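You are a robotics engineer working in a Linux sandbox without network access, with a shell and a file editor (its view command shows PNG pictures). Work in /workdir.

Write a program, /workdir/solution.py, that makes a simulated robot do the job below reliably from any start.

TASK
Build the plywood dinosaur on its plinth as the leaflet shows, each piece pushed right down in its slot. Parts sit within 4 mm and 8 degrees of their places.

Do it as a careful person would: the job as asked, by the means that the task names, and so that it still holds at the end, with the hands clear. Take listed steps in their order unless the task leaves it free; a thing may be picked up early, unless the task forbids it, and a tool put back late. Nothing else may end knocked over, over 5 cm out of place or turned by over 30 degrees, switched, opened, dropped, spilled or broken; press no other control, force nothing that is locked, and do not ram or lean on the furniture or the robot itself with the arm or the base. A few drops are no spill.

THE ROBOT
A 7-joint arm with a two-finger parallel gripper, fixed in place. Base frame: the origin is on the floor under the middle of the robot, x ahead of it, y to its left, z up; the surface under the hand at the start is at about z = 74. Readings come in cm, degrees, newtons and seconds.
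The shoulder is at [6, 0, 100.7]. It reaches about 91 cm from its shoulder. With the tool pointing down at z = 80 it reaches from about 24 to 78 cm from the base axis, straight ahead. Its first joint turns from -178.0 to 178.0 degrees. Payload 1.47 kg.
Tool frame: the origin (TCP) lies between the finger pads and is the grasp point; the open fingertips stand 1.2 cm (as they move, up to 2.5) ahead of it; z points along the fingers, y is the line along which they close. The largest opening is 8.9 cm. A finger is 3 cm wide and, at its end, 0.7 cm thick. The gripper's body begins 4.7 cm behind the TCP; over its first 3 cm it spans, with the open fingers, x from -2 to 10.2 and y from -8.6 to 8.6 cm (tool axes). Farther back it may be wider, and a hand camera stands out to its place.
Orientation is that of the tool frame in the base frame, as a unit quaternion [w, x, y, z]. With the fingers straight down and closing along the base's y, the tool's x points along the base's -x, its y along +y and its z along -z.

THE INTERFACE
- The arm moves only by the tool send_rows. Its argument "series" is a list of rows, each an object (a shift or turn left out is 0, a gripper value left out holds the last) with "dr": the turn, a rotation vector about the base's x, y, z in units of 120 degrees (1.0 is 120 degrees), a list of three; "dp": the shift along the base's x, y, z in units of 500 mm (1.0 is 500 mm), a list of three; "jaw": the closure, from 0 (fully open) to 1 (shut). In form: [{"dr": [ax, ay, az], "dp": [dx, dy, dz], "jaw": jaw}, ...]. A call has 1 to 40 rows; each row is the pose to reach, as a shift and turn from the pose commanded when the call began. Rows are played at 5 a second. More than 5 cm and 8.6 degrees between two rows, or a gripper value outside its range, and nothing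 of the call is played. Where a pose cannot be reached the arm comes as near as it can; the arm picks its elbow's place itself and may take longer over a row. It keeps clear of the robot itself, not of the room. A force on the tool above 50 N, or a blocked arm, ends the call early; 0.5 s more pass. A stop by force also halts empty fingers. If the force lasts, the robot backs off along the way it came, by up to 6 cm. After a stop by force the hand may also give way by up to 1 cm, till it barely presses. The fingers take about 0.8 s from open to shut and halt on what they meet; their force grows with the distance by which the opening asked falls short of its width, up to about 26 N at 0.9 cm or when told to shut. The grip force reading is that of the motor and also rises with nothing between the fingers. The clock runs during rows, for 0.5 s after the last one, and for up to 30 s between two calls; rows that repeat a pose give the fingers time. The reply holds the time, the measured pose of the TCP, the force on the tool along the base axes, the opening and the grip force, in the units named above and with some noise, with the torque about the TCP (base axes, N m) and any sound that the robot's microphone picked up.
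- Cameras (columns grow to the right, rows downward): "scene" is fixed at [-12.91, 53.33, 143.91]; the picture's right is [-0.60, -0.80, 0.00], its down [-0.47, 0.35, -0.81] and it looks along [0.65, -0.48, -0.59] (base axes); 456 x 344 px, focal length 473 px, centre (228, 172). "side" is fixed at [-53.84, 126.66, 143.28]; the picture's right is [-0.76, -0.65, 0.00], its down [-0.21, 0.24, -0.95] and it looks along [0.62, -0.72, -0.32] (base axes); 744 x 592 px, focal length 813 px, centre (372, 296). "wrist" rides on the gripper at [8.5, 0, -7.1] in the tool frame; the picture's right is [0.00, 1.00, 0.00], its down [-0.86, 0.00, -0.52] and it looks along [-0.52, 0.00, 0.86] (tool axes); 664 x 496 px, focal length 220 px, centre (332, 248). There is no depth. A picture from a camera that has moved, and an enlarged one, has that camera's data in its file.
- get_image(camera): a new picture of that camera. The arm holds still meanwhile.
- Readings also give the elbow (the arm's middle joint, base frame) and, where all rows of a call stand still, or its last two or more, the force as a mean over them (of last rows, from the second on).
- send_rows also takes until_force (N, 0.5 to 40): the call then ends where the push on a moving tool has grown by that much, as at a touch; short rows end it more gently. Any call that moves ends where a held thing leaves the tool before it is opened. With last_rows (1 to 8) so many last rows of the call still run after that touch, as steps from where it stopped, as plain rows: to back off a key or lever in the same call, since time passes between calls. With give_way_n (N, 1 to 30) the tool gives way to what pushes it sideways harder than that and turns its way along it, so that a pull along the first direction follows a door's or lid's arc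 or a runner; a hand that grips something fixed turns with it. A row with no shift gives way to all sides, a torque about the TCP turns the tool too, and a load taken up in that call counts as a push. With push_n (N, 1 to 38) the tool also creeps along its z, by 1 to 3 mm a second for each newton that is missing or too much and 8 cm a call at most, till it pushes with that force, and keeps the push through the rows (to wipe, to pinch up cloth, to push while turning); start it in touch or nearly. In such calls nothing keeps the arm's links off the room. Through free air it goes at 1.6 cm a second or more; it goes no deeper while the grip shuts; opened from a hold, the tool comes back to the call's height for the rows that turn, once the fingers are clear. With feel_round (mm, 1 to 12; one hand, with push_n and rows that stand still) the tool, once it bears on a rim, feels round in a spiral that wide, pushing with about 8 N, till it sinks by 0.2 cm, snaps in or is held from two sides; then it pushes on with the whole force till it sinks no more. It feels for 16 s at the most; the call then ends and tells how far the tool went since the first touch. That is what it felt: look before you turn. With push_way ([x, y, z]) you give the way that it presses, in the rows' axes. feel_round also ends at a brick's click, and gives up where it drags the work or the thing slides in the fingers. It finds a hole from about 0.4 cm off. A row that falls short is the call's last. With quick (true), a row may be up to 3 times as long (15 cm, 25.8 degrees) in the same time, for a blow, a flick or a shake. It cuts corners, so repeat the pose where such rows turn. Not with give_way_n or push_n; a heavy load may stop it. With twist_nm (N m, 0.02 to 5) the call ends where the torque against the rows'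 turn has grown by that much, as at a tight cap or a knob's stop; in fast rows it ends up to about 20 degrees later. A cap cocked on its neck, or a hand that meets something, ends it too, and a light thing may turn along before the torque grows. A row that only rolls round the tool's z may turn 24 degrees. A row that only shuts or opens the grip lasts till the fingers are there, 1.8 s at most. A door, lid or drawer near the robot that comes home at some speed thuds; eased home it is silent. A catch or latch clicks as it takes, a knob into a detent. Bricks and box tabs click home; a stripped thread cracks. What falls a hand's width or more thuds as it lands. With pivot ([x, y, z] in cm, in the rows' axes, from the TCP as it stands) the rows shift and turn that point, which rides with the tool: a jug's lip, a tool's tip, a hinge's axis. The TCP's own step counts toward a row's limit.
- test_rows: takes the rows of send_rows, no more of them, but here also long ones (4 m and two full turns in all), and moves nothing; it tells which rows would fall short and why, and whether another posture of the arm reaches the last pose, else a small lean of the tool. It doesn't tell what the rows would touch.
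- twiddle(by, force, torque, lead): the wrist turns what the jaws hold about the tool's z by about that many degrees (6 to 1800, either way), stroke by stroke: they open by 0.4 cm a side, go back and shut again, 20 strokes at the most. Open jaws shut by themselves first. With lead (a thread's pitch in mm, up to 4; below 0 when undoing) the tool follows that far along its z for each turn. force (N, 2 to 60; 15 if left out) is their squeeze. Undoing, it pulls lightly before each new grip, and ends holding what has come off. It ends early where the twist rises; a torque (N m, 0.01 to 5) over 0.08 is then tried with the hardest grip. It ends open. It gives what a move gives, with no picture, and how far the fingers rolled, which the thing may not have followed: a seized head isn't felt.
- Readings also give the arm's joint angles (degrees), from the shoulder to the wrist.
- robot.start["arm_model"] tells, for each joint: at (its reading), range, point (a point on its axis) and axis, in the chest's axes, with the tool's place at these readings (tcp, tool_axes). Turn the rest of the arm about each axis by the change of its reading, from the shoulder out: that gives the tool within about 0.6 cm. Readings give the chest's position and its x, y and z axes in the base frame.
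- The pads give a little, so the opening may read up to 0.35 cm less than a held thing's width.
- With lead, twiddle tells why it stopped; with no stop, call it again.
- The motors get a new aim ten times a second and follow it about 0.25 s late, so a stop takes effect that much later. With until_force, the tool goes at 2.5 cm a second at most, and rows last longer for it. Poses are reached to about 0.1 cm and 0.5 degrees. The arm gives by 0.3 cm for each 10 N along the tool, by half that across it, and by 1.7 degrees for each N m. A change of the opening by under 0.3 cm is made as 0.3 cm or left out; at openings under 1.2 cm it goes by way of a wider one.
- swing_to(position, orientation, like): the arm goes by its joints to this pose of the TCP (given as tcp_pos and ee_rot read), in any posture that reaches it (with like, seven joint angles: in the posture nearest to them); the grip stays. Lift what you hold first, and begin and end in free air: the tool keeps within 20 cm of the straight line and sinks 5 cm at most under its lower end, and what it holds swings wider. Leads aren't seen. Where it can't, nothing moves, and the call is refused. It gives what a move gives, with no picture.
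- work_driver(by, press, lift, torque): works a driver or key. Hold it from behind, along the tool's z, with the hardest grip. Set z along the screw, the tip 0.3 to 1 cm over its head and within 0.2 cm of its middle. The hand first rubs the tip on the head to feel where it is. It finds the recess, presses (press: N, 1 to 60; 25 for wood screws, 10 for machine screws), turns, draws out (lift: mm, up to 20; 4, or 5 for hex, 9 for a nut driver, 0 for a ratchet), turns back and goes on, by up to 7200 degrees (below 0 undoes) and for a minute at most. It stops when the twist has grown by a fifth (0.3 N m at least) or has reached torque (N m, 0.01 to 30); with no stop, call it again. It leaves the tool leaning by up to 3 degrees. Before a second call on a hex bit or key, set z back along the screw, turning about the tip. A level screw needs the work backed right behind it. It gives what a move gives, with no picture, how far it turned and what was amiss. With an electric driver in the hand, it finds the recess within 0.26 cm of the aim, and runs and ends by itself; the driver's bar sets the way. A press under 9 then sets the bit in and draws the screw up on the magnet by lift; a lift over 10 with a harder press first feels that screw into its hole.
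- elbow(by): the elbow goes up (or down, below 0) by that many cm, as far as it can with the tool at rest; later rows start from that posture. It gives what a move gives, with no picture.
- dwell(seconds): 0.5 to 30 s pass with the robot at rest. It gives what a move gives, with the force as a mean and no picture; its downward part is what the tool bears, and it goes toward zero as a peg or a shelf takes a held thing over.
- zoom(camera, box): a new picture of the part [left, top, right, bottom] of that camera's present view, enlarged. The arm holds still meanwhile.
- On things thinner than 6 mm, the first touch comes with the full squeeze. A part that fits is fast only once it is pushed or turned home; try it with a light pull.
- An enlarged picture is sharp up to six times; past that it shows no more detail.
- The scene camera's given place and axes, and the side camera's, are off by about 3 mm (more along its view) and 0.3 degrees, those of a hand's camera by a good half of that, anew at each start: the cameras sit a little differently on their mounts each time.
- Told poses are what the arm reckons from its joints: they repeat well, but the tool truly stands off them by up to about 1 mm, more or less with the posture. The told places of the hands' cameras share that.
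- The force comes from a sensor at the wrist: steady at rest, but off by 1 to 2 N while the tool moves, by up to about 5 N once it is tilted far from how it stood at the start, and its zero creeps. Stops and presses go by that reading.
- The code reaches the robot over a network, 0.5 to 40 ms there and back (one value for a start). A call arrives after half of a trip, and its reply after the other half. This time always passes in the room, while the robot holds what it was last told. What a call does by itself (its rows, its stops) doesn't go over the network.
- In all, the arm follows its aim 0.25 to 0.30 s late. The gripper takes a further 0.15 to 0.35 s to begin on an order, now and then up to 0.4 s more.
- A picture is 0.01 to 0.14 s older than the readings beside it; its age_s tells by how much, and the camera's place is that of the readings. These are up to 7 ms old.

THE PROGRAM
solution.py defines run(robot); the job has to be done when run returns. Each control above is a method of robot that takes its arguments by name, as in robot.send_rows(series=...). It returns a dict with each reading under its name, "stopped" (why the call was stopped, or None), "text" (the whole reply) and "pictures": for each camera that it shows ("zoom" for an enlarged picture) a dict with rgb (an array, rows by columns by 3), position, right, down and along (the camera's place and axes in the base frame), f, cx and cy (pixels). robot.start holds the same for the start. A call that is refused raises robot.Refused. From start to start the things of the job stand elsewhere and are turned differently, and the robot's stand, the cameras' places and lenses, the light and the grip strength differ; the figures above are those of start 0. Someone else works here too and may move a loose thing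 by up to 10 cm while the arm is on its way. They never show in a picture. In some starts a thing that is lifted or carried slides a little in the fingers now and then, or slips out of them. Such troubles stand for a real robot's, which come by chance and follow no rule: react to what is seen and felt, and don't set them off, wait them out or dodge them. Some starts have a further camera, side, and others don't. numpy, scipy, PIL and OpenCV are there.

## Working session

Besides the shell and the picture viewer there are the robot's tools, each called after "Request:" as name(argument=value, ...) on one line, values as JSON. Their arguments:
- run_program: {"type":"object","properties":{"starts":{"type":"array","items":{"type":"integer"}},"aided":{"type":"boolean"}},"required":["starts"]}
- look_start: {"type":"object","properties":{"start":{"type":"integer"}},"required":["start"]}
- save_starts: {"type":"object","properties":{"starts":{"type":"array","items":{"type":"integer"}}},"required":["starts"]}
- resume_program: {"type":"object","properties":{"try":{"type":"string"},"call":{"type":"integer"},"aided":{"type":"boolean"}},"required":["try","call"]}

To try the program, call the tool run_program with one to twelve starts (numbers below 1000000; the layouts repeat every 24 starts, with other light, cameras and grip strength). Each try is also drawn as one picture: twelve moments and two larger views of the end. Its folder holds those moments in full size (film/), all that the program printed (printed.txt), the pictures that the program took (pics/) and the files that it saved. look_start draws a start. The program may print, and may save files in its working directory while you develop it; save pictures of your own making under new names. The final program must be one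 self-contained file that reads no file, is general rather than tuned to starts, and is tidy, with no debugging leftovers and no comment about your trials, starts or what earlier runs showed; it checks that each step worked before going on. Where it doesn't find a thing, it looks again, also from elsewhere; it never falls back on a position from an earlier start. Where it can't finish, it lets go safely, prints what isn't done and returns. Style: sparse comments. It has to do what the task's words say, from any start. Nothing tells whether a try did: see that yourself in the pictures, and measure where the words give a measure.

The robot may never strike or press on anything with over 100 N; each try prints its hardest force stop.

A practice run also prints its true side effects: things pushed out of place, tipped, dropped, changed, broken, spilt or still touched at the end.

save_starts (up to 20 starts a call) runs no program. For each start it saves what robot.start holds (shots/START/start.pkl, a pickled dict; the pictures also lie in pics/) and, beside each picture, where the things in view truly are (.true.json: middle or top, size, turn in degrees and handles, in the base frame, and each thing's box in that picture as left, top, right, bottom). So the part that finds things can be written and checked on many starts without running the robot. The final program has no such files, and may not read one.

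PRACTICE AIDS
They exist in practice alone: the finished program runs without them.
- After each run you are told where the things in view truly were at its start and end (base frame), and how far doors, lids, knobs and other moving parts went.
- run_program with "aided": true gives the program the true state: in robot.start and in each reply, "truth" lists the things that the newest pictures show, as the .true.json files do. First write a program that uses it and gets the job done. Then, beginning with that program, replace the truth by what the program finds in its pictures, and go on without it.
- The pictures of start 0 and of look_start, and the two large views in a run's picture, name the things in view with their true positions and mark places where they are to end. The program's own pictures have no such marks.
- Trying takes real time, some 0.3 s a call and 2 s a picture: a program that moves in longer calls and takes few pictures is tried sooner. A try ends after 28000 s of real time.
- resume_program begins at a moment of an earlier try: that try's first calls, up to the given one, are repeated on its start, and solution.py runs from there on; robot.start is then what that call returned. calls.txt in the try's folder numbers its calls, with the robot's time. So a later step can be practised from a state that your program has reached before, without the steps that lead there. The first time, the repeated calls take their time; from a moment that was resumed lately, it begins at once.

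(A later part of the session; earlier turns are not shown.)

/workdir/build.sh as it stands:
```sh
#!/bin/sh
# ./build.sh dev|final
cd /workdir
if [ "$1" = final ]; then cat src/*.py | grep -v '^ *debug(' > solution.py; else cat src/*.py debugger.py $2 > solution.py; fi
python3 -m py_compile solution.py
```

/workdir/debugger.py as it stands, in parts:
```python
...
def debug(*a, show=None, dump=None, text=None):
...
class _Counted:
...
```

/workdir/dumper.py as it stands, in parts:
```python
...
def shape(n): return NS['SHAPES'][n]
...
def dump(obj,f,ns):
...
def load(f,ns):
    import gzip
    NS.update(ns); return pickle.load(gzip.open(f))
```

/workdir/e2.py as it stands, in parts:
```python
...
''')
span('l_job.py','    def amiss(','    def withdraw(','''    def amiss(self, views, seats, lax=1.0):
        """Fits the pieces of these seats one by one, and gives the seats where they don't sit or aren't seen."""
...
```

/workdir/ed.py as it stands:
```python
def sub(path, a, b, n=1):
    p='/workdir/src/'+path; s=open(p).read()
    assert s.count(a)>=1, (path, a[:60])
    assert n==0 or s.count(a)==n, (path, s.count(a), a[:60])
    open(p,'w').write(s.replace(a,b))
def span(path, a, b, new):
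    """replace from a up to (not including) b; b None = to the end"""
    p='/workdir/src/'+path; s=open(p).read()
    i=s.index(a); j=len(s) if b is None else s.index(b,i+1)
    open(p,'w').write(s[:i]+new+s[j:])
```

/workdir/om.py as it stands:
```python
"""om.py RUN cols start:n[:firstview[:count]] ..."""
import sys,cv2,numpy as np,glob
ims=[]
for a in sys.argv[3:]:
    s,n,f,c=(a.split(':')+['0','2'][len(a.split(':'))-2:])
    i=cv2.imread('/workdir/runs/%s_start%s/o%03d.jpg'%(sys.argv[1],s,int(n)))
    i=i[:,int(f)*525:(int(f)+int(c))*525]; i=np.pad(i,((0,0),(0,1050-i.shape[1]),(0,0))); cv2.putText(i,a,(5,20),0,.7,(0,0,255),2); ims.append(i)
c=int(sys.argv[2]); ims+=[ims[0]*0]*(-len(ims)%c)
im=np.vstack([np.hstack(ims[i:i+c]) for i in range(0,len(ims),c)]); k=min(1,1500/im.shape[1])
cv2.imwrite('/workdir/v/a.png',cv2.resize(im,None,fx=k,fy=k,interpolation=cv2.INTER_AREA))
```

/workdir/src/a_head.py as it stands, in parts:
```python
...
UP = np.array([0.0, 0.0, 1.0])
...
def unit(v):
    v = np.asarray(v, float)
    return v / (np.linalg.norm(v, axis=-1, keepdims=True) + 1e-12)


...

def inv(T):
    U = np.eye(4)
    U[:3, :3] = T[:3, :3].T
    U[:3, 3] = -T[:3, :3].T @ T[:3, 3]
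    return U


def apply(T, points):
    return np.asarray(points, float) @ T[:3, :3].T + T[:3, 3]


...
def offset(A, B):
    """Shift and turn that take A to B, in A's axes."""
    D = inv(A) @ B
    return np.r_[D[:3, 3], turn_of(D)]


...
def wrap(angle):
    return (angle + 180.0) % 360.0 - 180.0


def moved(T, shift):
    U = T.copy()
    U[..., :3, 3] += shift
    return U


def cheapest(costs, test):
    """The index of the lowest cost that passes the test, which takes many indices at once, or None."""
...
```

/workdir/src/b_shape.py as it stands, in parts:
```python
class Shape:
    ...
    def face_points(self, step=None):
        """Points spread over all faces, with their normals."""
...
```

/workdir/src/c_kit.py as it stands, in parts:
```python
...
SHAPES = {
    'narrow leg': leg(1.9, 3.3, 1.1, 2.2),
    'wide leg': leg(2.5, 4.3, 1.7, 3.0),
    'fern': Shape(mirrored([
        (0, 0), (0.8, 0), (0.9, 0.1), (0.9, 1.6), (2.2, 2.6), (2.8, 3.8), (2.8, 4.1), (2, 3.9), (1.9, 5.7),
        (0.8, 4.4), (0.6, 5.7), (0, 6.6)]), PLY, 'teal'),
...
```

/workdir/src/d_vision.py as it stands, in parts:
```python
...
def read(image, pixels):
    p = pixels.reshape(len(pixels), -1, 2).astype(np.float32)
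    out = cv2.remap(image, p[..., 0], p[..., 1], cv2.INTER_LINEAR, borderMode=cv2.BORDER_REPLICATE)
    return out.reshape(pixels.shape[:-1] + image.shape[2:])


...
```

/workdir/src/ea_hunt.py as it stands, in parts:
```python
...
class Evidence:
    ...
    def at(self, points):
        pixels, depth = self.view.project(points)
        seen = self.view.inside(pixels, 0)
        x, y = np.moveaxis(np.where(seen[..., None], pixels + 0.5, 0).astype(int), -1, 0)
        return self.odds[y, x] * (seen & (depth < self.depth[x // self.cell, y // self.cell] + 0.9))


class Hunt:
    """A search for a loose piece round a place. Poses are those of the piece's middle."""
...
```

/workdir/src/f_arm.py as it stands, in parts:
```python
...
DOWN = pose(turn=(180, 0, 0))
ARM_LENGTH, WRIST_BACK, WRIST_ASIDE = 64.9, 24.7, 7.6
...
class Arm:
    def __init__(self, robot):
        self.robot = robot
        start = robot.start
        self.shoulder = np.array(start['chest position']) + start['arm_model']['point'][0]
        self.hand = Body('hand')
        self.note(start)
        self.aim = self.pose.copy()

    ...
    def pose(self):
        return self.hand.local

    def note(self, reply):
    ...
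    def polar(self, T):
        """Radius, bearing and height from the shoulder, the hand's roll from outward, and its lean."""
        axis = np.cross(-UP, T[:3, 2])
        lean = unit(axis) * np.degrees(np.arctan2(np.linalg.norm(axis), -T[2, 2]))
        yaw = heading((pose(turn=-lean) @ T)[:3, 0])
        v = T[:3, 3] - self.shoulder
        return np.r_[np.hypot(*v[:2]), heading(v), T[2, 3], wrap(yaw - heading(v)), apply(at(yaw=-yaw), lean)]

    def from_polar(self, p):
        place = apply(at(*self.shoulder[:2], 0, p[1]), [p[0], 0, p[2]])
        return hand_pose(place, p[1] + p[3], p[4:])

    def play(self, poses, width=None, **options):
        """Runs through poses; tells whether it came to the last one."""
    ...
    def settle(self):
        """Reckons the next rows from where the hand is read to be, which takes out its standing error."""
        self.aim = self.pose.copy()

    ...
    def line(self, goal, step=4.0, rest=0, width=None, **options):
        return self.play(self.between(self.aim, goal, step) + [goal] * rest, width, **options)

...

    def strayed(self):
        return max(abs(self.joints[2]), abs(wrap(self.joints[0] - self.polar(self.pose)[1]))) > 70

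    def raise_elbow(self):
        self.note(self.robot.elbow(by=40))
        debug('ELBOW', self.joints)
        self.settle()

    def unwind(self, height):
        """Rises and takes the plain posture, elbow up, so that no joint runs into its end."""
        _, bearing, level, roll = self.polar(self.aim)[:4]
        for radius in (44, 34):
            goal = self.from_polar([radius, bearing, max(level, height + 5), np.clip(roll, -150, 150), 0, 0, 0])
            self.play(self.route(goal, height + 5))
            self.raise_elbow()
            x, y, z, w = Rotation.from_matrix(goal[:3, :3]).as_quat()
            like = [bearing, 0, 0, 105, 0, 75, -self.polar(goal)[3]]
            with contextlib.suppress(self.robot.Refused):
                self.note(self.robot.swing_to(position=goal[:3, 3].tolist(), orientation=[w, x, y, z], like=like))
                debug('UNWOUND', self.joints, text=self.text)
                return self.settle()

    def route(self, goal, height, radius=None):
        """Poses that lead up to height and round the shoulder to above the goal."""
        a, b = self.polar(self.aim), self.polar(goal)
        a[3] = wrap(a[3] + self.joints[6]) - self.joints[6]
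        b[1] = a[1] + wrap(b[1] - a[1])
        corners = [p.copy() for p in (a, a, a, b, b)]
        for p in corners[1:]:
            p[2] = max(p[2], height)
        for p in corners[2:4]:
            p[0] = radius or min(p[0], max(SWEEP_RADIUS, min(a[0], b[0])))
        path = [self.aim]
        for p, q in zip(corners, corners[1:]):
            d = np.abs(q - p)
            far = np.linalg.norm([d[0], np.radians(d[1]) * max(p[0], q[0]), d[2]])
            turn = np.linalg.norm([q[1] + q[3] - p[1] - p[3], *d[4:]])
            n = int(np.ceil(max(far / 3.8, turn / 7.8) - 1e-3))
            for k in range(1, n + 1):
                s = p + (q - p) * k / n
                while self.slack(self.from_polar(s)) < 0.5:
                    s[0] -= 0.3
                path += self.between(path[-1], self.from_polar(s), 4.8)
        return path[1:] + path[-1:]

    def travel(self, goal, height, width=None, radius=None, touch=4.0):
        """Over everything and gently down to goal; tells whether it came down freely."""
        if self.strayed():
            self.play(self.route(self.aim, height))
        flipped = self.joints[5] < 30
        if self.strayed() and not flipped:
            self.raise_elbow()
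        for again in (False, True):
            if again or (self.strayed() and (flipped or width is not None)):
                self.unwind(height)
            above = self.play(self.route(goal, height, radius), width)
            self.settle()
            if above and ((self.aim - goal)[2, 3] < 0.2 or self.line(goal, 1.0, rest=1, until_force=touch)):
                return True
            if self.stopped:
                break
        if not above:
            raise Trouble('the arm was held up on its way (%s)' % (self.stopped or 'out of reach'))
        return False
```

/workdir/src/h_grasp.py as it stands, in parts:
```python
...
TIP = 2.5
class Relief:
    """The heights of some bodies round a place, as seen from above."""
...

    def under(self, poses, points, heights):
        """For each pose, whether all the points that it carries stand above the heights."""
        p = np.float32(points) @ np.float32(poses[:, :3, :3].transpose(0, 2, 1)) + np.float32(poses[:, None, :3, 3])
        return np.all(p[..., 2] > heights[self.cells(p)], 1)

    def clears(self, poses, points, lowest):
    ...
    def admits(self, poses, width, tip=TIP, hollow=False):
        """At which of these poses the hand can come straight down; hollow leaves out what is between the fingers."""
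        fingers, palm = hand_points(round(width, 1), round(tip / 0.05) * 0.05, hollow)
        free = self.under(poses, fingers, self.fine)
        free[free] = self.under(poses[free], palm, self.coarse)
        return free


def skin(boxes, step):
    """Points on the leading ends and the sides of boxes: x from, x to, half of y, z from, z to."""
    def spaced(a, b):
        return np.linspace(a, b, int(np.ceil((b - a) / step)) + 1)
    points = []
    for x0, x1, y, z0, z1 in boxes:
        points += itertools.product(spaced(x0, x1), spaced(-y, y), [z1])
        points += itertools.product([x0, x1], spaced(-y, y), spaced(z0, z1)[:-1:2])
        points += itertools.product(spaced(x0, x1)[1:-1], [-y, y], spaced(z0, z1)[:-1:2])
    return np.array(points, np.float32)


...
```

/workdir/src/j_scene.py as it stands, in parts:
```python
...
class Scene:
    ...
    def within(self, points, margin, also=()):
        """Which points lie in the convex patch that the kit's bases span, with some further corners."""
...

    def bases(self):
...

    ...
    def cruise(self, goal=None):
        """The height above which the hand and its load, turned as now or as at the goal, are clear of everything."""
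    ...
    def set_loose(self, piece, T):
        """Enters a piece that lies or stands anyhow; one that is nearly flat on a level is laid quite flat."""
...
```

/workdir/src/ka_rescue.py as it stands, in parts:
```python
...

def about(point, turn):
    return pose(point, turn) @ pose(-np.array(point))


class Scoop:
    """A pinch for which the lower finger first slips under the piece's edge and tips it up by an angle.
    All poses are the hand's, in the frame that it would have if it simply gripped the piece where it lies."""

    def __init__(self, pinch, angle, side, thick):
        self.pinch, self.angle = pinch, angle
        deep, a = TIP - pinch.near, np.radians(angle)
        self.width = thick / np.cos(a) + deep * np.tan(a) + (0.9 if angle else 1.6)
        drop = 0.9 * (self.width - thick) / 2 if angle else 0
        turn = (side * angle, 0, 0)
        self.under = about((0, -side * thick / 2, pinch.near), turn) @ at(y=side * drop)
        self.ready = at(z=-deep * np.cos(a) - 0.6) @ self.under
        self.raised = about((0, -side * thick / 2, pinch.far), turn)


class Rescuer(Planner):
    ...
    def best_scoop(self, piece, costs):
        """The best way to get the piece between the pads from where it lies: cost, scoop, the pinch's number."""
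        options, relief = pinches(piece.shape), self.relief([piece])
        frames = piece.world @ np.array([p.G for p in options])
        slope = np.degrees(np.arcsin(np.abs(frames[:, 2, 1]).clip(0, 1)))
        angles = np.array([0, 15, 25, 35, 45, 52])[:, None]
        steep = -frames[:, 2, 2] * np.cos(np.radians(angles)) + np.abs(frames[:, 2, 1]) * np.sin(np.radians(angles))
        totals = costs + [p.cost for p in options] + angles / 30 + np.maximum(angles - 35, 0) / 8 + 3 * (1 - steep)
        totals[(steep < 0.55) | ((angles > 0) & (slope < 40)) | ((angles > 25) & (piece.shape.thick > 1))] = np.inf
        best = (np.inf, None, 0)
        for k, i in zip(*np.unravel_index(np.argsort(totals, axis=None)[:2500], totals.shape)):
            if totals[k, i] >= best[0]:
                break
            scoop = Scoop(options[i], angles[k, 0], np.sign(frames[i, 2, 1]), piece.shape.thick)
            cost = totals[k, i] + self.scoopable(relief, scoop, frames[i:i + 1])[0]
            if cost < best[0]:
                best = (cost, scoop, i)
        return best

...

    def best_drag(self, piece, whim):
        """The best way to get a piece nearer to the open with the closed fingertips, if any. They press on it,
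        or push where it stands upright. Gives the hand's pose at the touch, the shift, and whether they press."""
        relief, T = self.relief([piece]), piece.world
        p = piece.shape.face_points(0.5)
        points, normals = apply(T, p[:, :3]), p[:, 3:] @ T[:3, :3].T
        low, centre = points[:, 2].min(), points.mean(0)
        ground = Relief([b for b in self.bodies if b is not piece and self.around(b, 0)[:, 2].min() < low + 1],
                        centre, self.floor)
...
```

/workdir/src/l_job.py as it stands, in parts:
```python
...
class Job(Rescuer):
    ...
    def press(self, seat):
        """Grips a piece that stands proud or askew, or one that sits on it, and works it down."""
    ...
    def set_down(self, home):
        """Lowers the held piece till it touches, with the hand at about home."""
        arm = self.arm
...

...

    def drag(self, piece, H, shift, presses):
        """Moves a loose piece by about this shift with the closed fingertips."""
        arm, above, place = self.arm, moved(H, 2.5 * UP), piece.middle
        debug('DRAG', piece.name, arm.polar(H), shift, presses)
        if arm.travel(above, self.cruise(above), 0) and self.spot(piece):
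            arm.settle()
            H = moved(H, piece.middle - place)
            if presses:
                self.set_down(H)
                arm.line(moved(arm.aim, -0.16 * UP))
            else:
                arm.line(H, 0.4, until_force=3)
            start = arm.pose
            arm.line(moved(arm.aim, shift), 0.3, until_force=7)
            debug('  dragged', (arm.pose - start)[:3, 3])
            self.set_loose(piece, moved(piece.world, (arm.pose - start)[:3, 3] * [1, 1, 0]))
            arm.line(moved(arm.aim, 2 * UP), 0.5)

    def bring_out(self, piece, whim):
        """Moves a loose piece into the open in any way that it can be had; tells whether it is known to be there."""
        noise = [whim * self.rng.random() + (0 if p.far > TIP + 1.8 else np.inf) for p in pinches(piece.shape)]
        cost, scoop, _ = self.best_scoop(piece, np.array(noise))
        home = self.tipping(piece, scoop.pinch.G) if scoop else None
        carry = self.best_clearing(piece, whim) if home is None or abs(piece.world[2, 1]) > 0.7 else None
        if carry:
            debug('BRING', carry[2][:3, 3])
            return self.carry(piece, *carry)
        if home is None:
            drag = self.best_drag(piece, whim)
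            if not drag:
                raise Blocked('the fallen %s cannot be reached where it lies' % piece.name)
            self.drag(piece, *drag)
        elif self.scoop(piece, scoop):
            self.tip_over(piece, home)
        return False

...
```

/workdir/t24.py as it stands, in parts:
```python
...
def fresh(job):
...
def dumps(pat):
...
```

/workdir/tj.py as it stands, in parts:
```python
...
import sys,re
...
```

```bash
cd /workdir; python3 sd.py 043; python3 tj.py 043_start194 130 192
```

```text
== 043_start148
  head: SLIP@105 FOUND(0.73 z1.1 s0 #22) BRING@121 CLASP(3.4)@121 down0.0 BRING@141 CLASP(6.7)@141 down0.1 SCOOP0@161 OK
  small rib: SLIP@193 FOUND(0.77 z1.8 s22 #34) CLASP(8.0)@209 down0.1 SCOOP35@231 OK
  large rib: SLIP@263 FOUND(0.82 z1.5 s14 #45) CLASP(4.6)@279 down0.1 SCOOP35@301 OK
  large rib: SLIP@333 FOUND(0.85 z2.2 s24 #56) CLASP(4.5)@349 down-0.0 SCOOP35@371 OK
  small rib: SLIP@403 FOUND(0.78 z12.0 s90 #67) PRESS@419 OK
== 043_start149
  head: SLIP@100 FOUND(0.61 z0.8 s0 #22) BRING@116 CLASP(4.2)@116 down0.2 BRING@136 CLASP(6.7)@136 down0.2 SCOOP0@157 OK
  small rib: SLIP@192 FOUND(0.54 z1.3 s20 #34) CLASP(8.0)@210 down0.1 SCOOP35@232 OK
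  large rib: SLIP@264 FOUND(0.73 z13.0 s73 #45) SCOOP0@280 WAYOUT@290 OK
  large rib: SLIP@313 FOUND(0.66 z0.2 s0 #53) CLASP(4.6)@329 down0.0 SCOOP35@351 OK
  small rib: SLIP@383 FOUND(0.64 z0.2 s0 #64) CLASP(7.9)@399 WAYOUT@409 down0.1 SCOOP35@422 OK
== 043_start175
  yellow plate: SLIP@196 FOUND(0.54 z2.3 s0 #44) OK
  yellow plate: SLIP@244 FOUND(0.66 z15.2 s70 #51) SCOOP0@260 WAYOUT@270 OK
  orange plate: SLIP@311 FOUND(0.64 z1.9 s0 #63) CLASP(5.6)@327 deep-0.24 down0.0 SCOOP45@349 spot(0.3,0,0.53 #67) OK
  orange plate: SLIP@399 FOUND(0.73 z4.8 s90 #78) FOUND(0.76 z4.8 s90 #79) FOUND(0.72 z4.9 s90 #80)
  orange plate: FOUND(0.71 z4.8 s90 #85) FOUND(0.74 z4.8 s90 #86)
  yellow plate: FOUND(0.44 z2.3 s0 #87) FOUND(0.47 z2.3 s0 #89) FOUND(0.50 z2.1 s0 #91) FOUND(0.43 z2.1 s0 #92) FOUND(0.48 z2.3 s0 #94) GAVEUP the fallen yellow plate cannot be reached where it lies
  orange plate: FOUND(0.77 z4.8 s90 #95) FOUND(0.72 z4.8 s90 #96) GAVEUP the fallen orange plate cannot be reached where it lies
  tail spikes: AMISS@590 AMISS@598 MEND@598 PRESS@598 OK
== 043_start177
  yellow plate: SLIP@187 FOUND(0.79 z0.3 s0 #42) DRAG@203 down-0.1 dragged8.0 FOUND(0.68 z0.3 s0 #44) CLASP(4.6)@221 spot(0.0,0,0.45 #45) down0.0 SCOOP35@243 OK
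  yellow plate: SLIP@275 FOUND(0.75 z2.3 s0 #55) CLASP(4.6)@291 spot(0.0,0,0.36 #56) FOUND(0.70 z2.4 s0 #57) OK
  orange plate: SLIP@356 FOUND(0.77 z4.6 s89 #68) SCOOP0@372 OK
  orange plate: SLIP@422 FOUND(0.68 z0.3 s0 #80) CLASP(4.1)@438 down0.1 SCOOP35@460 OK
  yellow plate: FOUND(0.80 z2.3 s0 #93) FOUND(0.79 z2.3 s0 #94) GAVEUP the fallen yellow plate cannot be reached where it lies
  tail spikes: SLIP@545 FOUND(0.72 z3.9 s90 #101) FOUND(0.76 z3.9 s90 #102) FOUND(0.66 z3.9 s90 #103) GAVEUP the fallen tail spikes cannot be reached where it lies
== 043_start179
  yellow plate: SLIP@209 FOUND(0.69 z14.6 s20 #45) CLASP(4.5)@225 down0.1 SCOOP35@247 OK
  yellow plate: SLIP@279 FOUND(0.70 z14.2 s90 #56) PRESS@295 OK
  orange plate: SLIP@344 FOUND(0.90 z2.1 s0 #66) CLASP(4.1)@360 down-0.0 SCOOP35@382 OK
  orange plate: SLIP@438 FOUND(0.81 z16.8 s90 #83) PRESS@454 OK
  tail spikes: SLIP@524 FOUND(0.77 z13.5 s89 #98) PRESS@540 OK
  tail spikes: SLIP@568 FOUND(0.68 z1.9 s90 #103) SCOOP0@584 WAYOUT@594 OK
== 043_start194
  wide leg: SLIP@17 FOUND(0.76 z4.9 s90 #5) PRESS@33 OK
  narrow leg: SLIP@61 FOUND(0.71 z4.9 s89 #10) PRESS@77 OK
  fern: SLIP@105 FOUND(0.74 z2.1 s0 #15) CLASP(5.5)@121 SLIP@131 FOUND(0.69 z2.1 s0 #18) CLASP(5.5)@147 down-0.0 SCOOP35@169 WAYOUT@179 GAVEUP the arm was held up on its way (out of reach) TROUBLE the arm was held up on its way (out of reach)
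130 play 1 { [68.07, 16.26, 79.01] [17.7, 39.4, 1.8, 95.0, -33.9, 39.2, 86.9] elbow [27.5, 7.0, 120.0] 
131 SLIPPED [67.94 16.05 79.76] 0.0
132 play 15  [63.29, 9.0, 103.01] [7.0, 21.0, 2.4, 79.3, -0.7, 79.9, 80.2] elbow [21.21, 2.11, 126.2] 
136 play 12  [62.12, 14.5, 102.95] [3.4, 21.2, 14.3, 79.8, -5.4, 79.6, 3.3] elbow [21.2, 2.2, 126.19] 
138 play 14  [59.55, 22.24, 102.94] [1.4, 22.9, 27.8, 79.3, -10.7, 80.4, -73.2] elbow [21.59, 2.8, 125.9] 
140 play 3 { [59.7, 21.9, 103.05] [1.1, 22.9, 27.7, 79.1, -10.6, 80.6, -73.6] elbow [21.59, 2.7, 125.89] 
144 play 13  [62.22, 14.18, 102.93] [4.0, 21.0, 13.0, 79.9, -4.8, 79.4, 2.8] elbow [21.2, 2.31, 126.2] 
146 play 13  [63.27, 9.06, 103.02] [6.0, 20.7, 3.8, 79.7, -1.4, 79.6, 80.8] elbow [21.19, 1.88, 126.2] 
147 FOUND 0.69 [68.65 15.83 76.12] [-0.  0.  1.] [018]
147 CLASP fern 5.5496530524017516 [0.13 1.87 3.22] [-0.98 -0.   -0.17] [ 64.6   14.06  77.95 124.05  -0.     0.     0.  ]
148 play 30  [68.69, 15.67, 90.82] [-5.7, 42.1, 30.6, 71.6, -21.1, 72.0, -113.1] elbow [29.1, 0.39, 119.4] 
149 play 11  [68.62, 15.63, 81.47] [-5.6, 47.5, 28.4, 78.3, -23.9, 60.4, -111.2] elbow [30.8, 0.1, 117.11] 
152 play 2 { [68.67, 15.77, 80.61] [-5.4, 48.0, 28.0, 79.0, -24.5, 58.7, -110.6] elbow [31.0, 0.1, 116.92] 
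153 play 4 { [68.58, 15.7, 78.56] [-5.6, 49.5, 27.6, 80.1, -24.9, 56.2, -110.5] elbow [31.39, 0.01, 116.21] 
154 play 13  [68.6, 15.71, 77.68] [-5.4, 50.3, 27.3, 80.1, -25.2, 55.3, -110.3] elbow [31.59, 0.01, 115.79] 
155 play 2 { [68.59, 15.73, 78.07] [-5.1, 50.4, 27.3, 78.9, -25.1, 57.0, -110.9] elbow [31.7, 0.2, 115.8] 
156 play 1 { [68.59, 15.73, 78.07] [-5.0, 50.4, 27.3, 78.9, -25.1, 57.0, -110.9] elbow [31.7, 0.2, 115.8] 
157 play 3 { [68.53, 15.73, 79.54] [-5.3, 49.1, 27.8, 78.8, -24.6, 58.4, -111.2] elbow [31.29, 0.1, 116.39] 
158 play 18  [33.43, 40.57, 90.88] [-1.2, 14.4, 60.6, 117.6, -15.4, 56.2, -145.3] elbow [15.9, 4.41, 128.38] 
159 play 12  [33.5, 40.57, 79.96] [8.7, 27.7, 49.0, 122.1, -31.1, 43.3, -134.2] elbow [21.89, 6.38, 125.0] 
162 play 3 { [33.34, 40.44, 78.84] [9.5, 28.8, 47.8, 122.6, -32.6, 42.0, -133.1] elbow [22.3, 6.7, 124.7] 
163 play 14  [33.39, 40.49, 78.27] [10.1, 29.5, 47.0, 122.5, -33.4, 41.4, -132.6] elbow [22.61, 6.89, 124.4] 
164 play 1 { [33.39, 40.49, 78.27] [10.1, 29.5, 47.0, 122.5, -33.4, 41.4, -132.6] elbow [22.61, 6.89, 124.4] 
165 play 1 { [33.39, 40.49, 78.27] [10.1, 29.5, 47.0, 122.5, -33.4, 41.4, -132.6] elbow [22.61, 6.89, 124.4] 
166 play 2 { [33.39, 40.47, 79.36] [9.0, 28.2, 48.4, 122.5, -31.9, 42.5, -133.6] elbow [22.1, 6.51, 124.89] 
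167 play 3 { [33.32, 40.46, 83.35] [4.9, 23.1, 53.5, 122.0, -26.0, 46.8, -137.4] elbow [20.0, 5.4, 126.38] 
169 SCOOP fern 35 1.35 [ 0.34 -0.   -0.94] [ 44.77  59.17  77.62  53.04 -55.16  -0.1    0.  ]
170 play 18  [28.91, 38.36, 90.88] [32.6, 27.0, 60.9, 142.4, 78.4, -70.9, -122.4] elbow [16.62, 12.3, 125.69] 
171 play 12  [28.94, 38.48, 80.13] [46.5, 46.2, 41.8, 141.2, 62.2, -79.5, -106.7] elbow [19.89, 19.71, 118.21] 
174 play 5 { [28.96, 38.42, 78.28] [50.7, 47.9, 37.0, 140.0, 61.6, -78.5, -103.8] elbow [19.12, 21.0, 117.2] 
175 play 8 { [28.97, 38.36, 77.62] [51.0, 49.0, 36.1, 140.1, 60.1, -78.8, -103.0] elbow [19.3, 21.29, 116.71] 
176 play 10  [30.58, 39.05, 77.62] [50.1, 48.6, 34.8, 138.3, 58.9, -76.7, -104.7] elbow [19.6, 21.01, 116.79] 
177 play 1 { [30.57, 39.09, 78.03] [50.5, 48.7, 34.6, 138.3, 58.8, -77.9, -104.1] elbow [19.5, 21.1, 116.81] 
178 play 11  [31.14, 39.26, 80.56] [48.5, 42.4, 37.0, 139.5, 62.3, -73.4, -108.0] elbow [18.78, 19.21, 119.49] 
179 play 3 { [31.17, 39.3, 81.98] [47.8, 39.5, 38.2, 140.2, 64.3, -71.9, -109.6] elbow [18.18, 18.39, 120.71] 
179 WAYOUT [-0.25  0.43  0.  ]
180 play 2 { [30.88, 39.75, 82.04] [47.6, 40.4, 39.3, 139.1, 64.8, -72.7, -110.5] elbow [18.39, 18.5, 120.4] 
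181 play 39  [40.07, 34.35, 94.22] [67.9, 58.6, -29.4, 46.2, 174.9, -94.6, -167.5] elbow [18.7, 24.4, 112.11] (row 15: joint 5, 6 at its end (1 is at the shoulder); short by 0.5 cm
182 play 8 { [40.03, 34.23, 95.03] [67.8, 57.8, -29.1, 46.1, 174.5, -95.3, -167.8] elbow [18.7, 24.19, 112.39] (row 1: joint 5, 6 at its end (1 is at the shoulder); short by 1.8 cm
183 ELBOW [67.8, 57.8, -29.2, 46.1, 174.5, -95.3, -167.8]
185 play 8 { [39.96, 34.0, 95.94] [68.5, 55.6, -29.2, 48.4, 173.6, -94.4, -167.9] elbow [18.2, 23.99, 113.41] (row 1: joint 5, 6 at its end (1 is at the shoulder); short by 1.2 cm
186 ELBOW [68.5, 55.6, -29.2, 48.3, 173.6, -94.4, -167.9]
188 play 17  [39.99, 33.9, 95.98] [68.1, 56.0, -29.1, 47.7, 173.8, -95.0, -167.3] elbow [18.39, 24.01, 113.28] (row 1: joint 5, 6 at its end (1 is at the shoulder); short by 0.8 cm
188 GAVEUP the arm was held up on its way (out of reach)
188 TROUBLE the arm was held up on its way (out of reach)
189 play 12  [31.11, 39.23, 93.79] [106.0, 11.0, -19.0, 138.6, 92.0, -44.7, -129.6] elbow [4.79, 10.49, 128.49] 
190 play 16  [31.18, 39.23, 80.45] [105.0, 35.1, -18.8, 144.2, 65.4, -44.2, -87.4] elbow [2.21, 20.62, 121.8] 
191 play 1 { [31.17, 39.23, 80.46] [105.0, 35.1, -18.8, 144.2, 65.4, -44.2, -87.4] elbow [2.21, 20.62, 121.8] 
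192 play 6 { [31.17, 39.2, 91.87] [108.8, 14.1, -22.1, 140.3, 88.3, -43.3, -123.2] elbow [3.99, 11.79, 127.9] 
```

```bash
cd /workdir && cat t29.py; python3 om.py 043 2 175:44:0:2 175:78:0:2 175:78:2:2 177:93:0:2 177:101:0:2 177:101:2:2; python3 -c "
from t24 import *
dumps('043'); dumps('041')
print(glob.glob('v/cases/043_17[57]*'))"
```

```text
from t24 import *
import dev
def settle(job,piece,T):
    """crudely lay the piece flat where it ends"""
    c=apply(T,piece.shape.face_points(.5)[:,:3]).mean(0)
    g=Relief(job.bases(),c,job.floor); z=g.fine[g.cells(c)]
    return moved(T,(z+piece.shape.thick/2-apply(T,piece.shape.middle)[2])*UP)
def story(job,piece,seat):
    out=[]
    for n in range(5):
        r=plan(job,piece,seat)
        if r not in('STUCK','NOTIP'): return out+[r]
        t=time.time(); d=job.best_drag(piece,0)
        if not d: return out+['NONE']
        H,s,press=d; out.append('%s%.0f/l%.0f/t%.0f'%('d' if press else 'p',np.linalg.norm(s),np.degrees(np.arccos(min(-H[2,2],1))),time.time()-t))
        T=piece.world
        if abs(T[2,1])<.5:
            foot=piece.middle; foot[2]=job.around(piece,0)[:,2].min(); n=unit(T[:3,1]*[1,1,0]); n*=np.sign(n@s)
            T=about(foot,90*np.cross(UP,n))@T; s=s*.3
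        job.set_loose(piece,settle(job,piece,moved(T,s)))
    return out+['MANY']
if __name__=='__main__':
    for n in sys.argv[1:] or open('v/stuck').read().split():
        print(n,*story(*case(n)),flush=True)
['v/cases/043_177_048_3.pk', 'v/cases/043_177_058_5.pk', 'v/cases/043_177_069_6.pk', 'v/cases/043_175_045_1.pk', 'v/cases/043_175_052_2.pk', 'v/cases/043_177_043_1.pk', 'v/cases/043_175_067_4.pk', 'v/cases/043_175_081_5.pk', 'v/cases/043_177_045_2.pk', 'v/cases/043_177_081_7.pk', 'v/cases/043_175_064_3.pk', 'v/cases/043_177_056_4.pk']
```

View /workdir/v/a.png

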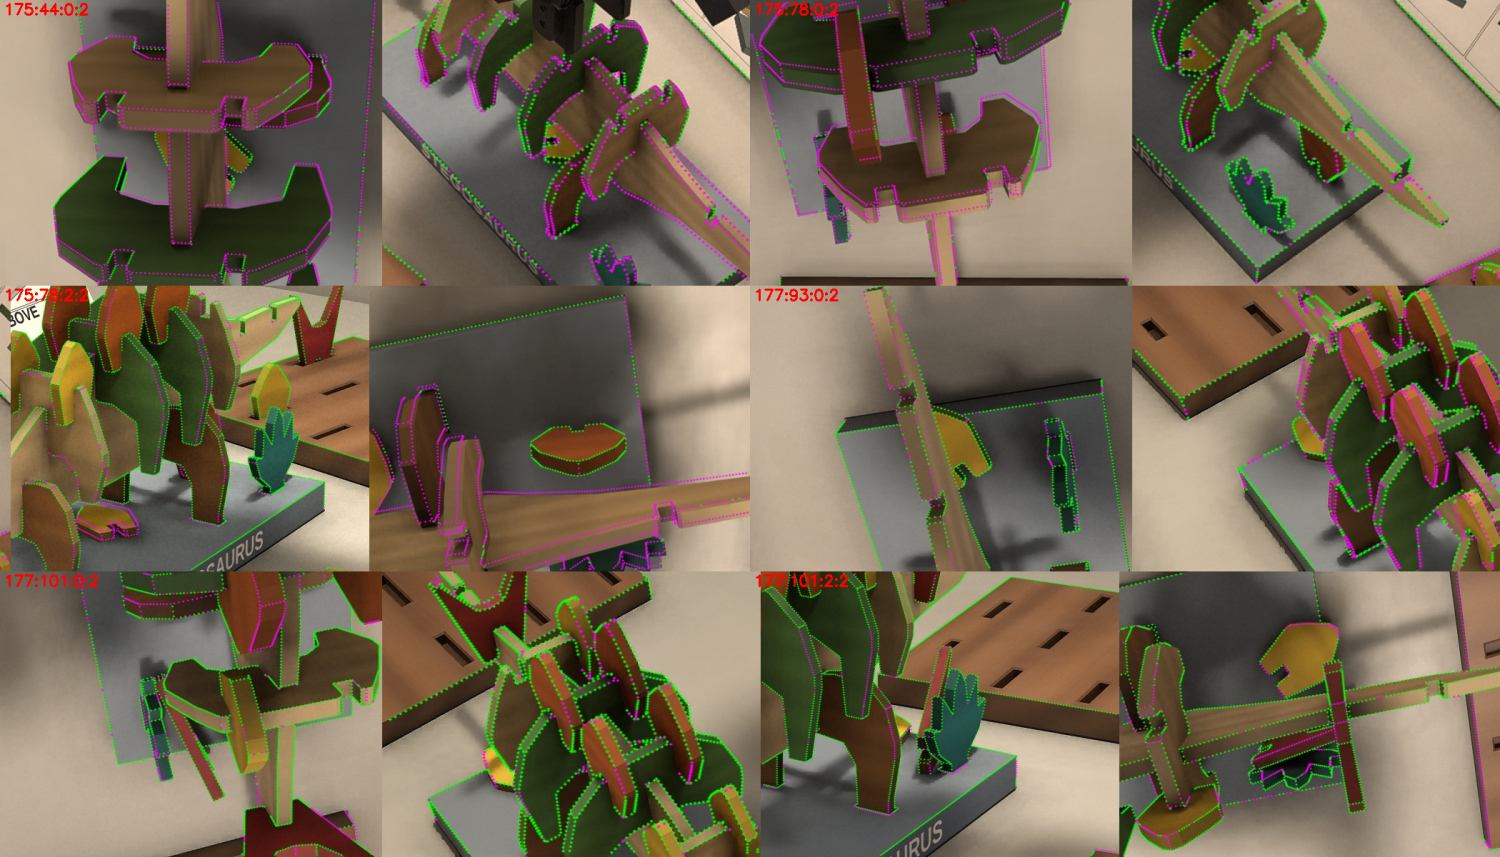

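```bash
cd /workdir && cp -r src src_old_043 && cat > e1.py <<'EOF'
from ed import *
sub('f_arm.py', '''        self.shoulder = np.array(start['chest position']) + start['arm_model']['point'][0]
''', '''        self.model = {key: np.array(value) for key, value in start['arm_model'].items()}
        self.chest = np.array(start['chest position'])
        self.shoulder = self.chest + self.model['point'][0]
''')
span('f_arm.py', '    def strayed(self)', '    def route(self', '''    def strayed(self):
        return max(abs(self.joints[2]), abs(wrap(self.joints[0] - self.polar(self.pose)[1]))) > 70

    def flipped(self):
        return self.joints[5] < 20 or abs(self.joints[4]) > 100

    def tool_at(self, joints):
        model = self.model
        T = np.r_[np.c_[model['tool_axes'].T, model['tcp']], [[0, 0, 0, 1]]]
        for angle, point, axis in list(zip(joints - model['at'], model['point'], model['axis']))[::-1]:
            T = about(point, angle * axis) @ T
        return moved(T, self.chest)

    def unwind(self, height):
        """Rises and takes the plain posture by short swings, on a way that keeps the hand high and near."""
        self.play(self.route(self.aim, height + 5))
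        start, (_, bearing, level, roll) = np.array(self.joints), self.polar(self.pose)[:4]
        plain = np.array([bearing, -15, 0, 105, 0, 90, -np.clip(roll, -120, 120)])
        rng, best = np.random.default_rng(0), (np.inf, (start + plain) / 2)

        def way(via, step):
            return np.vstack([np.linspace(a, b, int(np.abs(b - a).max() / step) + 2)[1:]
                              for a, b in ((start, via), (via, plain))])

        for spread in np.r_[0, np.geomspace(50, 5, 150)]:
            via = np.clip(best[1] + rng.normal(0, spread, 7), *(self.model['range'] + [15, -15]).T)
            hand = np.array([apply(self.tool_at(q), [[0, 0, 0], [0, 0, -WRIST_BACK]]) for q in way(via, 20)])
            sink = max(min(level, height + 5) - hand[..., 2].min(), 0)
            roam = np.linalg.norm((hand - self.from_polar([40, bearing, 0, 0, 0, 0, 0])[:3, 3])[..., :2], axis=-1).max()
            cost = 4 * sink + max(roam, 15) + (np.linalg.norm(via - start) + np.linalg.norm(via - plain)) / 30
            best = min(best, (cost, via), key=lambda b: b[0])
        for joints in way(best[1], 40):
            T = self.tool_at(joints)
            x, y, z, w = Rotation.from_matrix(T[:3, :3]).as_quat()
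            with contextlib.suppress(self.robot.Refused):
                self.note(self.robot.swing_to(position=T[:3, 3].tolist(), orientation=[w, x, y, z], like=joints.tolist()))
                debug('UNWOUND', np.round(joints), np.round(self.joints), self.pose[:3, 3], text=self.text)
        self.settle()

''')
sub('f_arm.py', '''        flipped = self.joints[5] < 30
        if self.strayed() and not flipped:
            self.raise_elbow()
        for again in (False, True):
            if again or (self.strayed() and (flipped or width is not None)):
''', '''        if self.strayed() and not self.flipped():
            self.note(self.robot.elbow(by=40))
            debug('ELBOW', self.joints)
            self.settle()
        for again in (False, True):
            if again or (width is not None and (self.strayed() or self.flipped())):
''')
sub('ka_rescue.py', '''def about(point, turn):
    return pose(point, turn) @ pose(-np.array(point))


''', '')
sub('a_head.py', '''def inv(T):''', '''def about(point, turn):
    return pose(point, turn) @ pose(-np.array(point))


def inv(T):''')
EOF
python3 e1.py
cat > main_exp.py <<'EOF'


def run(robot):
    arm = Arm(_Counted(robot))
    def show(tag): print(tag, np.round(arm.pose[:3, 3]), np.round(arm.joints), round(arm.elbow[2]), arm.width)
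    show('start'); print(offset(arm.pose, arm.tool_at(np.array(arm.joints))))
    t = _tm.time(); arm.unwind(98); show('end'); print(_tm.time() - t)
    print(open('log.txt').read())
EOF
sh build.sh dev main_exp.py
```

```text
(no output)
```

Request:
resume_program(try="041_start177", call=666, aided=true)

```text
start 177: the program ran to its end; ended at 1295 s after 8 calls; force stops 0; side effects: dino spikes0 is still touched; picture: runs/044_start177/film.png
truly, at the start (base frame, cm): dinosaur plinth middle [53.8, 1.9, 75.0], turned -92.0 degrees; narrow leg piece middle [57.2, 38.0, 78.8], turned -83.0 degrees; wide leg piece middle [58.5, 26.5, 78.8], turned -83.0 degrees; backbone piece middle [34.3, 3.9, 79.4], turned -82.0 degrees; head piece middle [31.0, 29.6, 75.7], turned -153.0 degrees; small rib piece middle [44.4, 36.0, 78.3], turned -83.0 degrees; yellow back plate middle [41.7, -23.7, 77.1], turned -88.0 degrees; yellow back plate middle [47.5, -30.9, 77.1], turned -88.0 degrees; large rib piece middle [50.8, 37.0, 79.0], turned -83.0 degrees; orange back plate middle [42.0, -31.2, 77.7], turned -88.0 degrees; orange back plate middle [47.2, -23.5, 77.7], turned -88.0 degrees; large rib piece middle [52.1, 25.5, 79.0], turned -83.0 degrees; orange back plate middle [47.9, -38.4, 77.7], turned -88.0 degrees; orange back plate middle [53.0, -30.7, 77.7], turned -88.0 degrees; small rib piece middle [45.6, 25.1, 78.3], turned -83.0 degrees; yellow back plate middle [42.4, -38.7, 77.1], turned -88.0 degrees
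truly, at the end (base frame, cm): dinosaur plinth middle [53.7, 1.9, 75.0], turned -93.0 degrees; narrow leg piece middle [54.2, 11.9, 78.8], turned 177.0 degrees; wide leg piece middle [53.4, -3.1, 78.8], turned 177.0 degrees; backbone piece middle [53.6, 0.0, 84.3], turned -93.0 degrees; head piece middle [54.6, 20.8, 84.8], turned -93.0 degrees; small rib piece middle [54.0, 9.3, 84.8], turned 177.0 degrees; yellow back plate middle [51.5, -5.6, 89.3], turned -93.0 degrees; yellow back plate middle [55.9, 9.2, 88.2], turned 87.0 degrees; large rib piece middle [53.8, 4.3, 85.8], turned 178.0 degrees; orange back plate middle [55.6, 4.3, 90.5], turned 88.0 degrees; orange back plate middle [55.4, -0.7, 90.9], turned -92.0 degrees; large rib piece middle [53.6, -0.6, 86.2], turned 178.0 degrees; orange back plate middle [52.0, 4.4, 90.5], turned 87.0 degrees; orange back plate middle [51.8, -0.6, 90.9], turned 88.0 degrees; small rib piece middle [53.3, -5.6, 85.9], turned 178.0 degrees; yellow back plate middle [52.3, 9.5, 88.2], turned 87.0 degrees
start [ 40. -24.  91.] [  31.  118. -128.  131.  -88.  -95.  175.] 90 3.56
[ 0.02 -0.01 -0.01  0.03  0.02 -0.05]
end [ 38. -22. 113.] [-34. -15.  -1. 105.  -0.  90.  50.] 130 3.6
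19.28899908065796
    1 play 5 {} None off [-0.03  0.03  0.02] F [-0.3  0.  -0.1] w 3.56 None 
    2 UNWOUND [  44.   50. -124.  129.  -95.  -76.  149.] [  45.   50. -124.  129.  -96.  -75.  149.] [ 44.06 -22.58 107.05] 
    3 UNWOUND [  55.   11. -116.  140.  -81.  -67.  124.] [  52.   12. -114.  140.  -80.  -68.  124.] [ 47.41 -19.75 107.88] 
    5 UNWOUND [ 40. -25. -81. 139. -51. -21.  87.] [ 40. -26. -80. 140. -46. -20.  82.] [ 53.82 -27.48 108.73] 
    6 UNWOUND [ 15. -21. -54. 128. -34.  16.  74.] [ 13. -20. -52. 128. -30.  15.  72.] [ 49.2  -36.44 112.  ] 
    7 UNWOUND [-10. -18. -27. 116. -17.  53.  62.] [-11. -18. -26. 116. -16.  53.  61.] [ 42.98 -34.18 113.2 ] 
    8 UNWOUND [-35. -15.   0. 105.   0.  90.  50.] [-34. -15.  -1. 105.  -0.  90.  50.] [ 38.4  -22.29 113.45]
```

```bash
cd /workdir && cat > e1.py <<'EOF'
from ed import *
sub('h_grasp.py', '''    def under(self, poses, points, heights):
        """For each pose, whether all the points that it carries stand above the heights."""
        p = np.float32(points) @ np.float32(poses[:, :3, :3].transpose(0, 2, 1)) + np.float32(poses[:, None, :3, 3])
        return np.all(p[..., 2] > heights[self.cells(p)], 1)
''', '''    def free(self, points, heights):
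        return points[..., 2] > heights[self.cells(points)]

    def under(self, poses, points, heights):
        """For each pose, whether all the points that it carries stand above the heights."""
        p = np.float32(points) @ np.float32(poses[:, :3, :3].transpose(0, 2, 1)) + np.float32(poses[:, None, :3, 3])
        return np.all(self.free(p, heights), 1)
''')
sub('h_grasp.py', '''def skin(boxes, step):''', '''class Cave(Relief):
    """A relief in which the room between the bases and what overhangs them is free, too."""

    def __init__(self, bodies, bases, centre, floor):
        super().__init__(bodies, centre, floor)
        self.ground = Relief(bases, centre, floor).near
        roof = np.full_like(self.fine, np.inf)
        for body in set(bodies) - set(bases):
            p = apply(body.world, body.shape.face_points(0.17)[:, :3])
            np.minimum.at(roof, self.cells(p), p[:, 2].astype(np.float32))
        self.roof = cv2.erode(roof, np.ones((7, 7), np.uint8)) - 0.2

    def free(self, points, heights):
        cells, z = self.cells(points), points[..., 2]
        return (z > heights[cells]) | ((z > self.ground[cells]) & (z < self.roof[cells]))


def skin(boxes, step):''')
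span('ka_rescue.py', '        angles = np.array([0, 15, 25, 35, 45, 52])', '        best = (np.inf, None, 0)', '''        angles = np.array([0, 15, 25, 35, 45, 52, -15, -25])[:, None]
        steep = -frames[:, 2, 2] * np.cos(np.radians(angles)) + np.abs(frames[:, 2, 1]) * np.sin(np.radians(angles))
        size, upright = np.abs(angles), slope < 40
        totals = (costs + [p.cost for p in options] + size / 30 + np.maximum(size - 35, 0) / 8 + 3 * (1 - steep)
                  + 8 * (upright & (size > 0)))
        totals[(steep < 0.55) | ((angles < 0) & (slope > 10)) | ((size > 25) & (upright | (piece.shape.thick > 1)))] = np.inf
''')
sub('ka_rescue.py', '''            scoop = Scoop(options[i], angles[k, 0], np.sign(frames[i, 2, 1]), piece.shape.thick)''',
'''            scoop = Scoop(options[i], size[k, 0], np.copysign(1, frames[i, 2, 1] * angles[k, 0]), piece.shape.thick)''')
span('ka_rescue.py', '    def best_drag(', None, '''    def drag_gains(self, piece, shifts):
        """How much nearer to the open each shift would bring a piece; nothing where its way is barred."""
        points = apply(piece.world, piece.shape.face_points(0.5)[:, :3])
        low, centre, relief = points[:, 2].min(), points.mean(0), self.relief([piece])
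        others = [b for b in self.bodies if b is not piece]
        cave = Cave(others, self.bases(), centre, self.floor)
        crowd = sum(cv2.GaussianBlur(np.clip(relief.fine - base, 0, top), (0, 0), wide / relief.CELL)
                    for base, top, wide in ((self.floor + 2, 12, 5), (low, 2, 2)))
        gains = crowd[relief.cells(centre)] - crowd[relief.cells(centre + shifts)]
        way = points + 0.3 * UP + shifts[:, None, None] * np.array([0.25, 0.5, 0.75, 1])[:, None, None]
        return gains * (cave.free(way, cave.fine).mean(2).min(1) > 0.94) * self.within(centre + shifts, 5)

    def best_drag(self, piece, whim):
        """The best way to get a piece nearer to the open with the closed fingertips, if any. They press on it,
        or push where it stands upright. Gives the hand's pose at the touch, the shift, and whether they press."""
        relief, T = self.relief([piece]), piece.world
        cave = Cave([b for b in self.bodies if b is not piece], self.bases(), piece.middle, self.floor)
        p = piece.shape.face_points(0.5)
        points, normals = apply(T, p[:, :3]), p[:, 3:] @ T[:3, :3].T
        shifts = np.array([apply(at(yaw=a), [r, 0, 0]) for r in (2, 4, 8) for a in range(0, 360, 20)])
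        gains = self.drag_gains(piece, shifts)

        def reaches(hands):
            """Whether the hand can come down behind each pose and go forward to it."""
            free = relief.admits(moved(hands, 0.6 * UP) @ at(z=-RUN_UP), 0)
            for back in np.linspace(0, 0.75, 4):
                free[free] = cave.admits(moved(hands[free], 0.6 * back * UP) @ at(z=-RUN_UP * back), 0)
            return free

        high = points[:, 2] > points[:, 2].min() + 1.5
        touched = self.rng.permutation(np.flatnonzero((normals[:, 2] > 0.7) | ((normals[:, 2] > -0.3) & high)))[:50]
        tips = np.array([at(yaw=a) @ pose(turn=(0, lean, 0)) @ at(*edge, yaw=roll) @ DOWN @ at(z=-TIP)
                         for a in range(0, 360, 20) for lean in (0, 20, 35, 48, 58) for roll in range(0, 360, 90)
                         for edge in [(-(0.7 if roll % 180 else 1.6) * (lean > 0), 0, 0)]])
        i, j = [k.ravel() for k in np.meshgrid(touched, np.arange(len(tips)))]
        presses = normals[i, 2] > 0.7
        hands = moved(tips[j], points[i] + 2 * normals[i] * ~presses[:, None])
        strain = self.strain(hands @ at(z=-RUN_UP), 8) + self.strain(hands, 0) + 8 * (1 + hands[:, 2, 2])
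        k = np.flatnonzero(np.isfinite(strain))
        k = k[reaches(hands[k])]
        i, presses, hands = i[k], presses[k], hands[k]
        lever = (points[i] - points.mean(0))[:, None] * [1, 1, 0]
        costs = (strain[k, None] + np.abs(np.cross(lever, unit(shifts))[..., 2]) - 0.5 * np.sum(lever * unit(shifts), 2)
                 + np.where(gains > 0.03, 1 / np.maximum(gains, 0.03), np.inf))
        level = cave.ground[cave.cells(points[i, None] + shifts)] > cave.ground[cave.cells(points[i, None])] - 0.5
        costs[~np.where(presses[:, None], level, normals[i] @ shifts.T < -3)] = np.inf

        def test(h, s):
            way = [cave.admits(moved(hands[h], part * shifts[s]), 0) for part in (0.2, 0.4, 0.6, 0.8)]
            return np.all(way, 0) & reaches(moved(hands[h], shifts[s]))

        best = cheapest(costs + whim * self.rng.random(costs.shape), test)
        debug('drags', len(k), int((gains > 0.03).sum()), best and (costs[best], gains[best[1]]))
        return best and (hands[best[0]], shifts[best[1]], presses[best[0]])


''')
sub('ka_rescue.py', '''class Scoop:''', '''RUN_UP = 6.0


class Scoop:''')
span('l_job.py', '    def drag(self', '    def bring_out(', '''    def drag(self, piece, H, shift, presses):
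        """Moves a loose piece by about this shift with the closed fingertips."""
        arm, above = self.arm, moved(H, 0.6 * UP) @ at(z=-RUN_UP)
        debug('DRAG', piece.name, arm.polar(H), shift, presses)
        if not arm.travel(above, self.cruise(above), 0):
            return
        arm.settle()
        if arm.line(moved(H, 0.6 * presses * UP), 0.4, until_force=3):
            if presses:
                self.set_down(H)
                arm.line(moved(arm.aim, -0.16 * UP))
            start = arm.pose
            arm.line(moved(arm.aim, shift), 0.3, until_force=7)
            debug('  dragged', (arm.pose - start)[:3, 3])
            self.set_loose(piece, moved(piece.world, (arm.pose - start)[:3, 3] * [1, 1, 0]))
            arm.line(moved(arm.aim, 0.6 * UP), 0.3, until_force=3)
        arm.line(arm.aim @ at(z=-RUN_UP), 0.5, until_force=5)

''')
EOF
python3 e1.py
python3 - <<'EOF'
from t24 import *
job,views,piece,near=dumper.load('runs/043_start177/d103.pk',globals())
fresh(job); piece.shape=SHAPES[piece.name]; size=np.linalg.norm(piece.shape.high-piece.shape.low)
sh,T=Hunt(views,piece.shape,job.bodies,near,job.floor).best(size/4+4); job.set_loose(piece,T); job.bodies.append(piece)
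dumper.dump((job,piece,[s for s in job.seats if s.kind==piece.name and not s.piece][0]),'v/cases/043_177_103_8.pk',globals())
EOF
echo 043_175_045_1 043_175_081_5 043_177_056_4 043_177_058_5 043_177_103_8 >> v/stuck; timeout 560 python3 t29.py
```

```text
033_176_063_3 d8/l0/t1 C3
033_177_046_1 TIP
033_177_053_2 d8/l20/t1 C7
033_179_071_3 NONE
033_193_026_5 d8/l0/t1 C7
038_175_120_7 NONE
038_176_071_5 p8/l48/t0 d8/l20/t1 C3
038_177_043_1 d8/l0/t1 C5
038_177_050_2 d4/l48/t0 C10
038_177_064_4 d8/l20/t0 C4
old54 S11
old55 d8/l58/t0 d8/l0/t0 C3
043_175_045_1 NONE
043_175_081_5 NONE
043_177_056_4 C9
043_177_058_5 NONE
043_177_103_8 NONE
```

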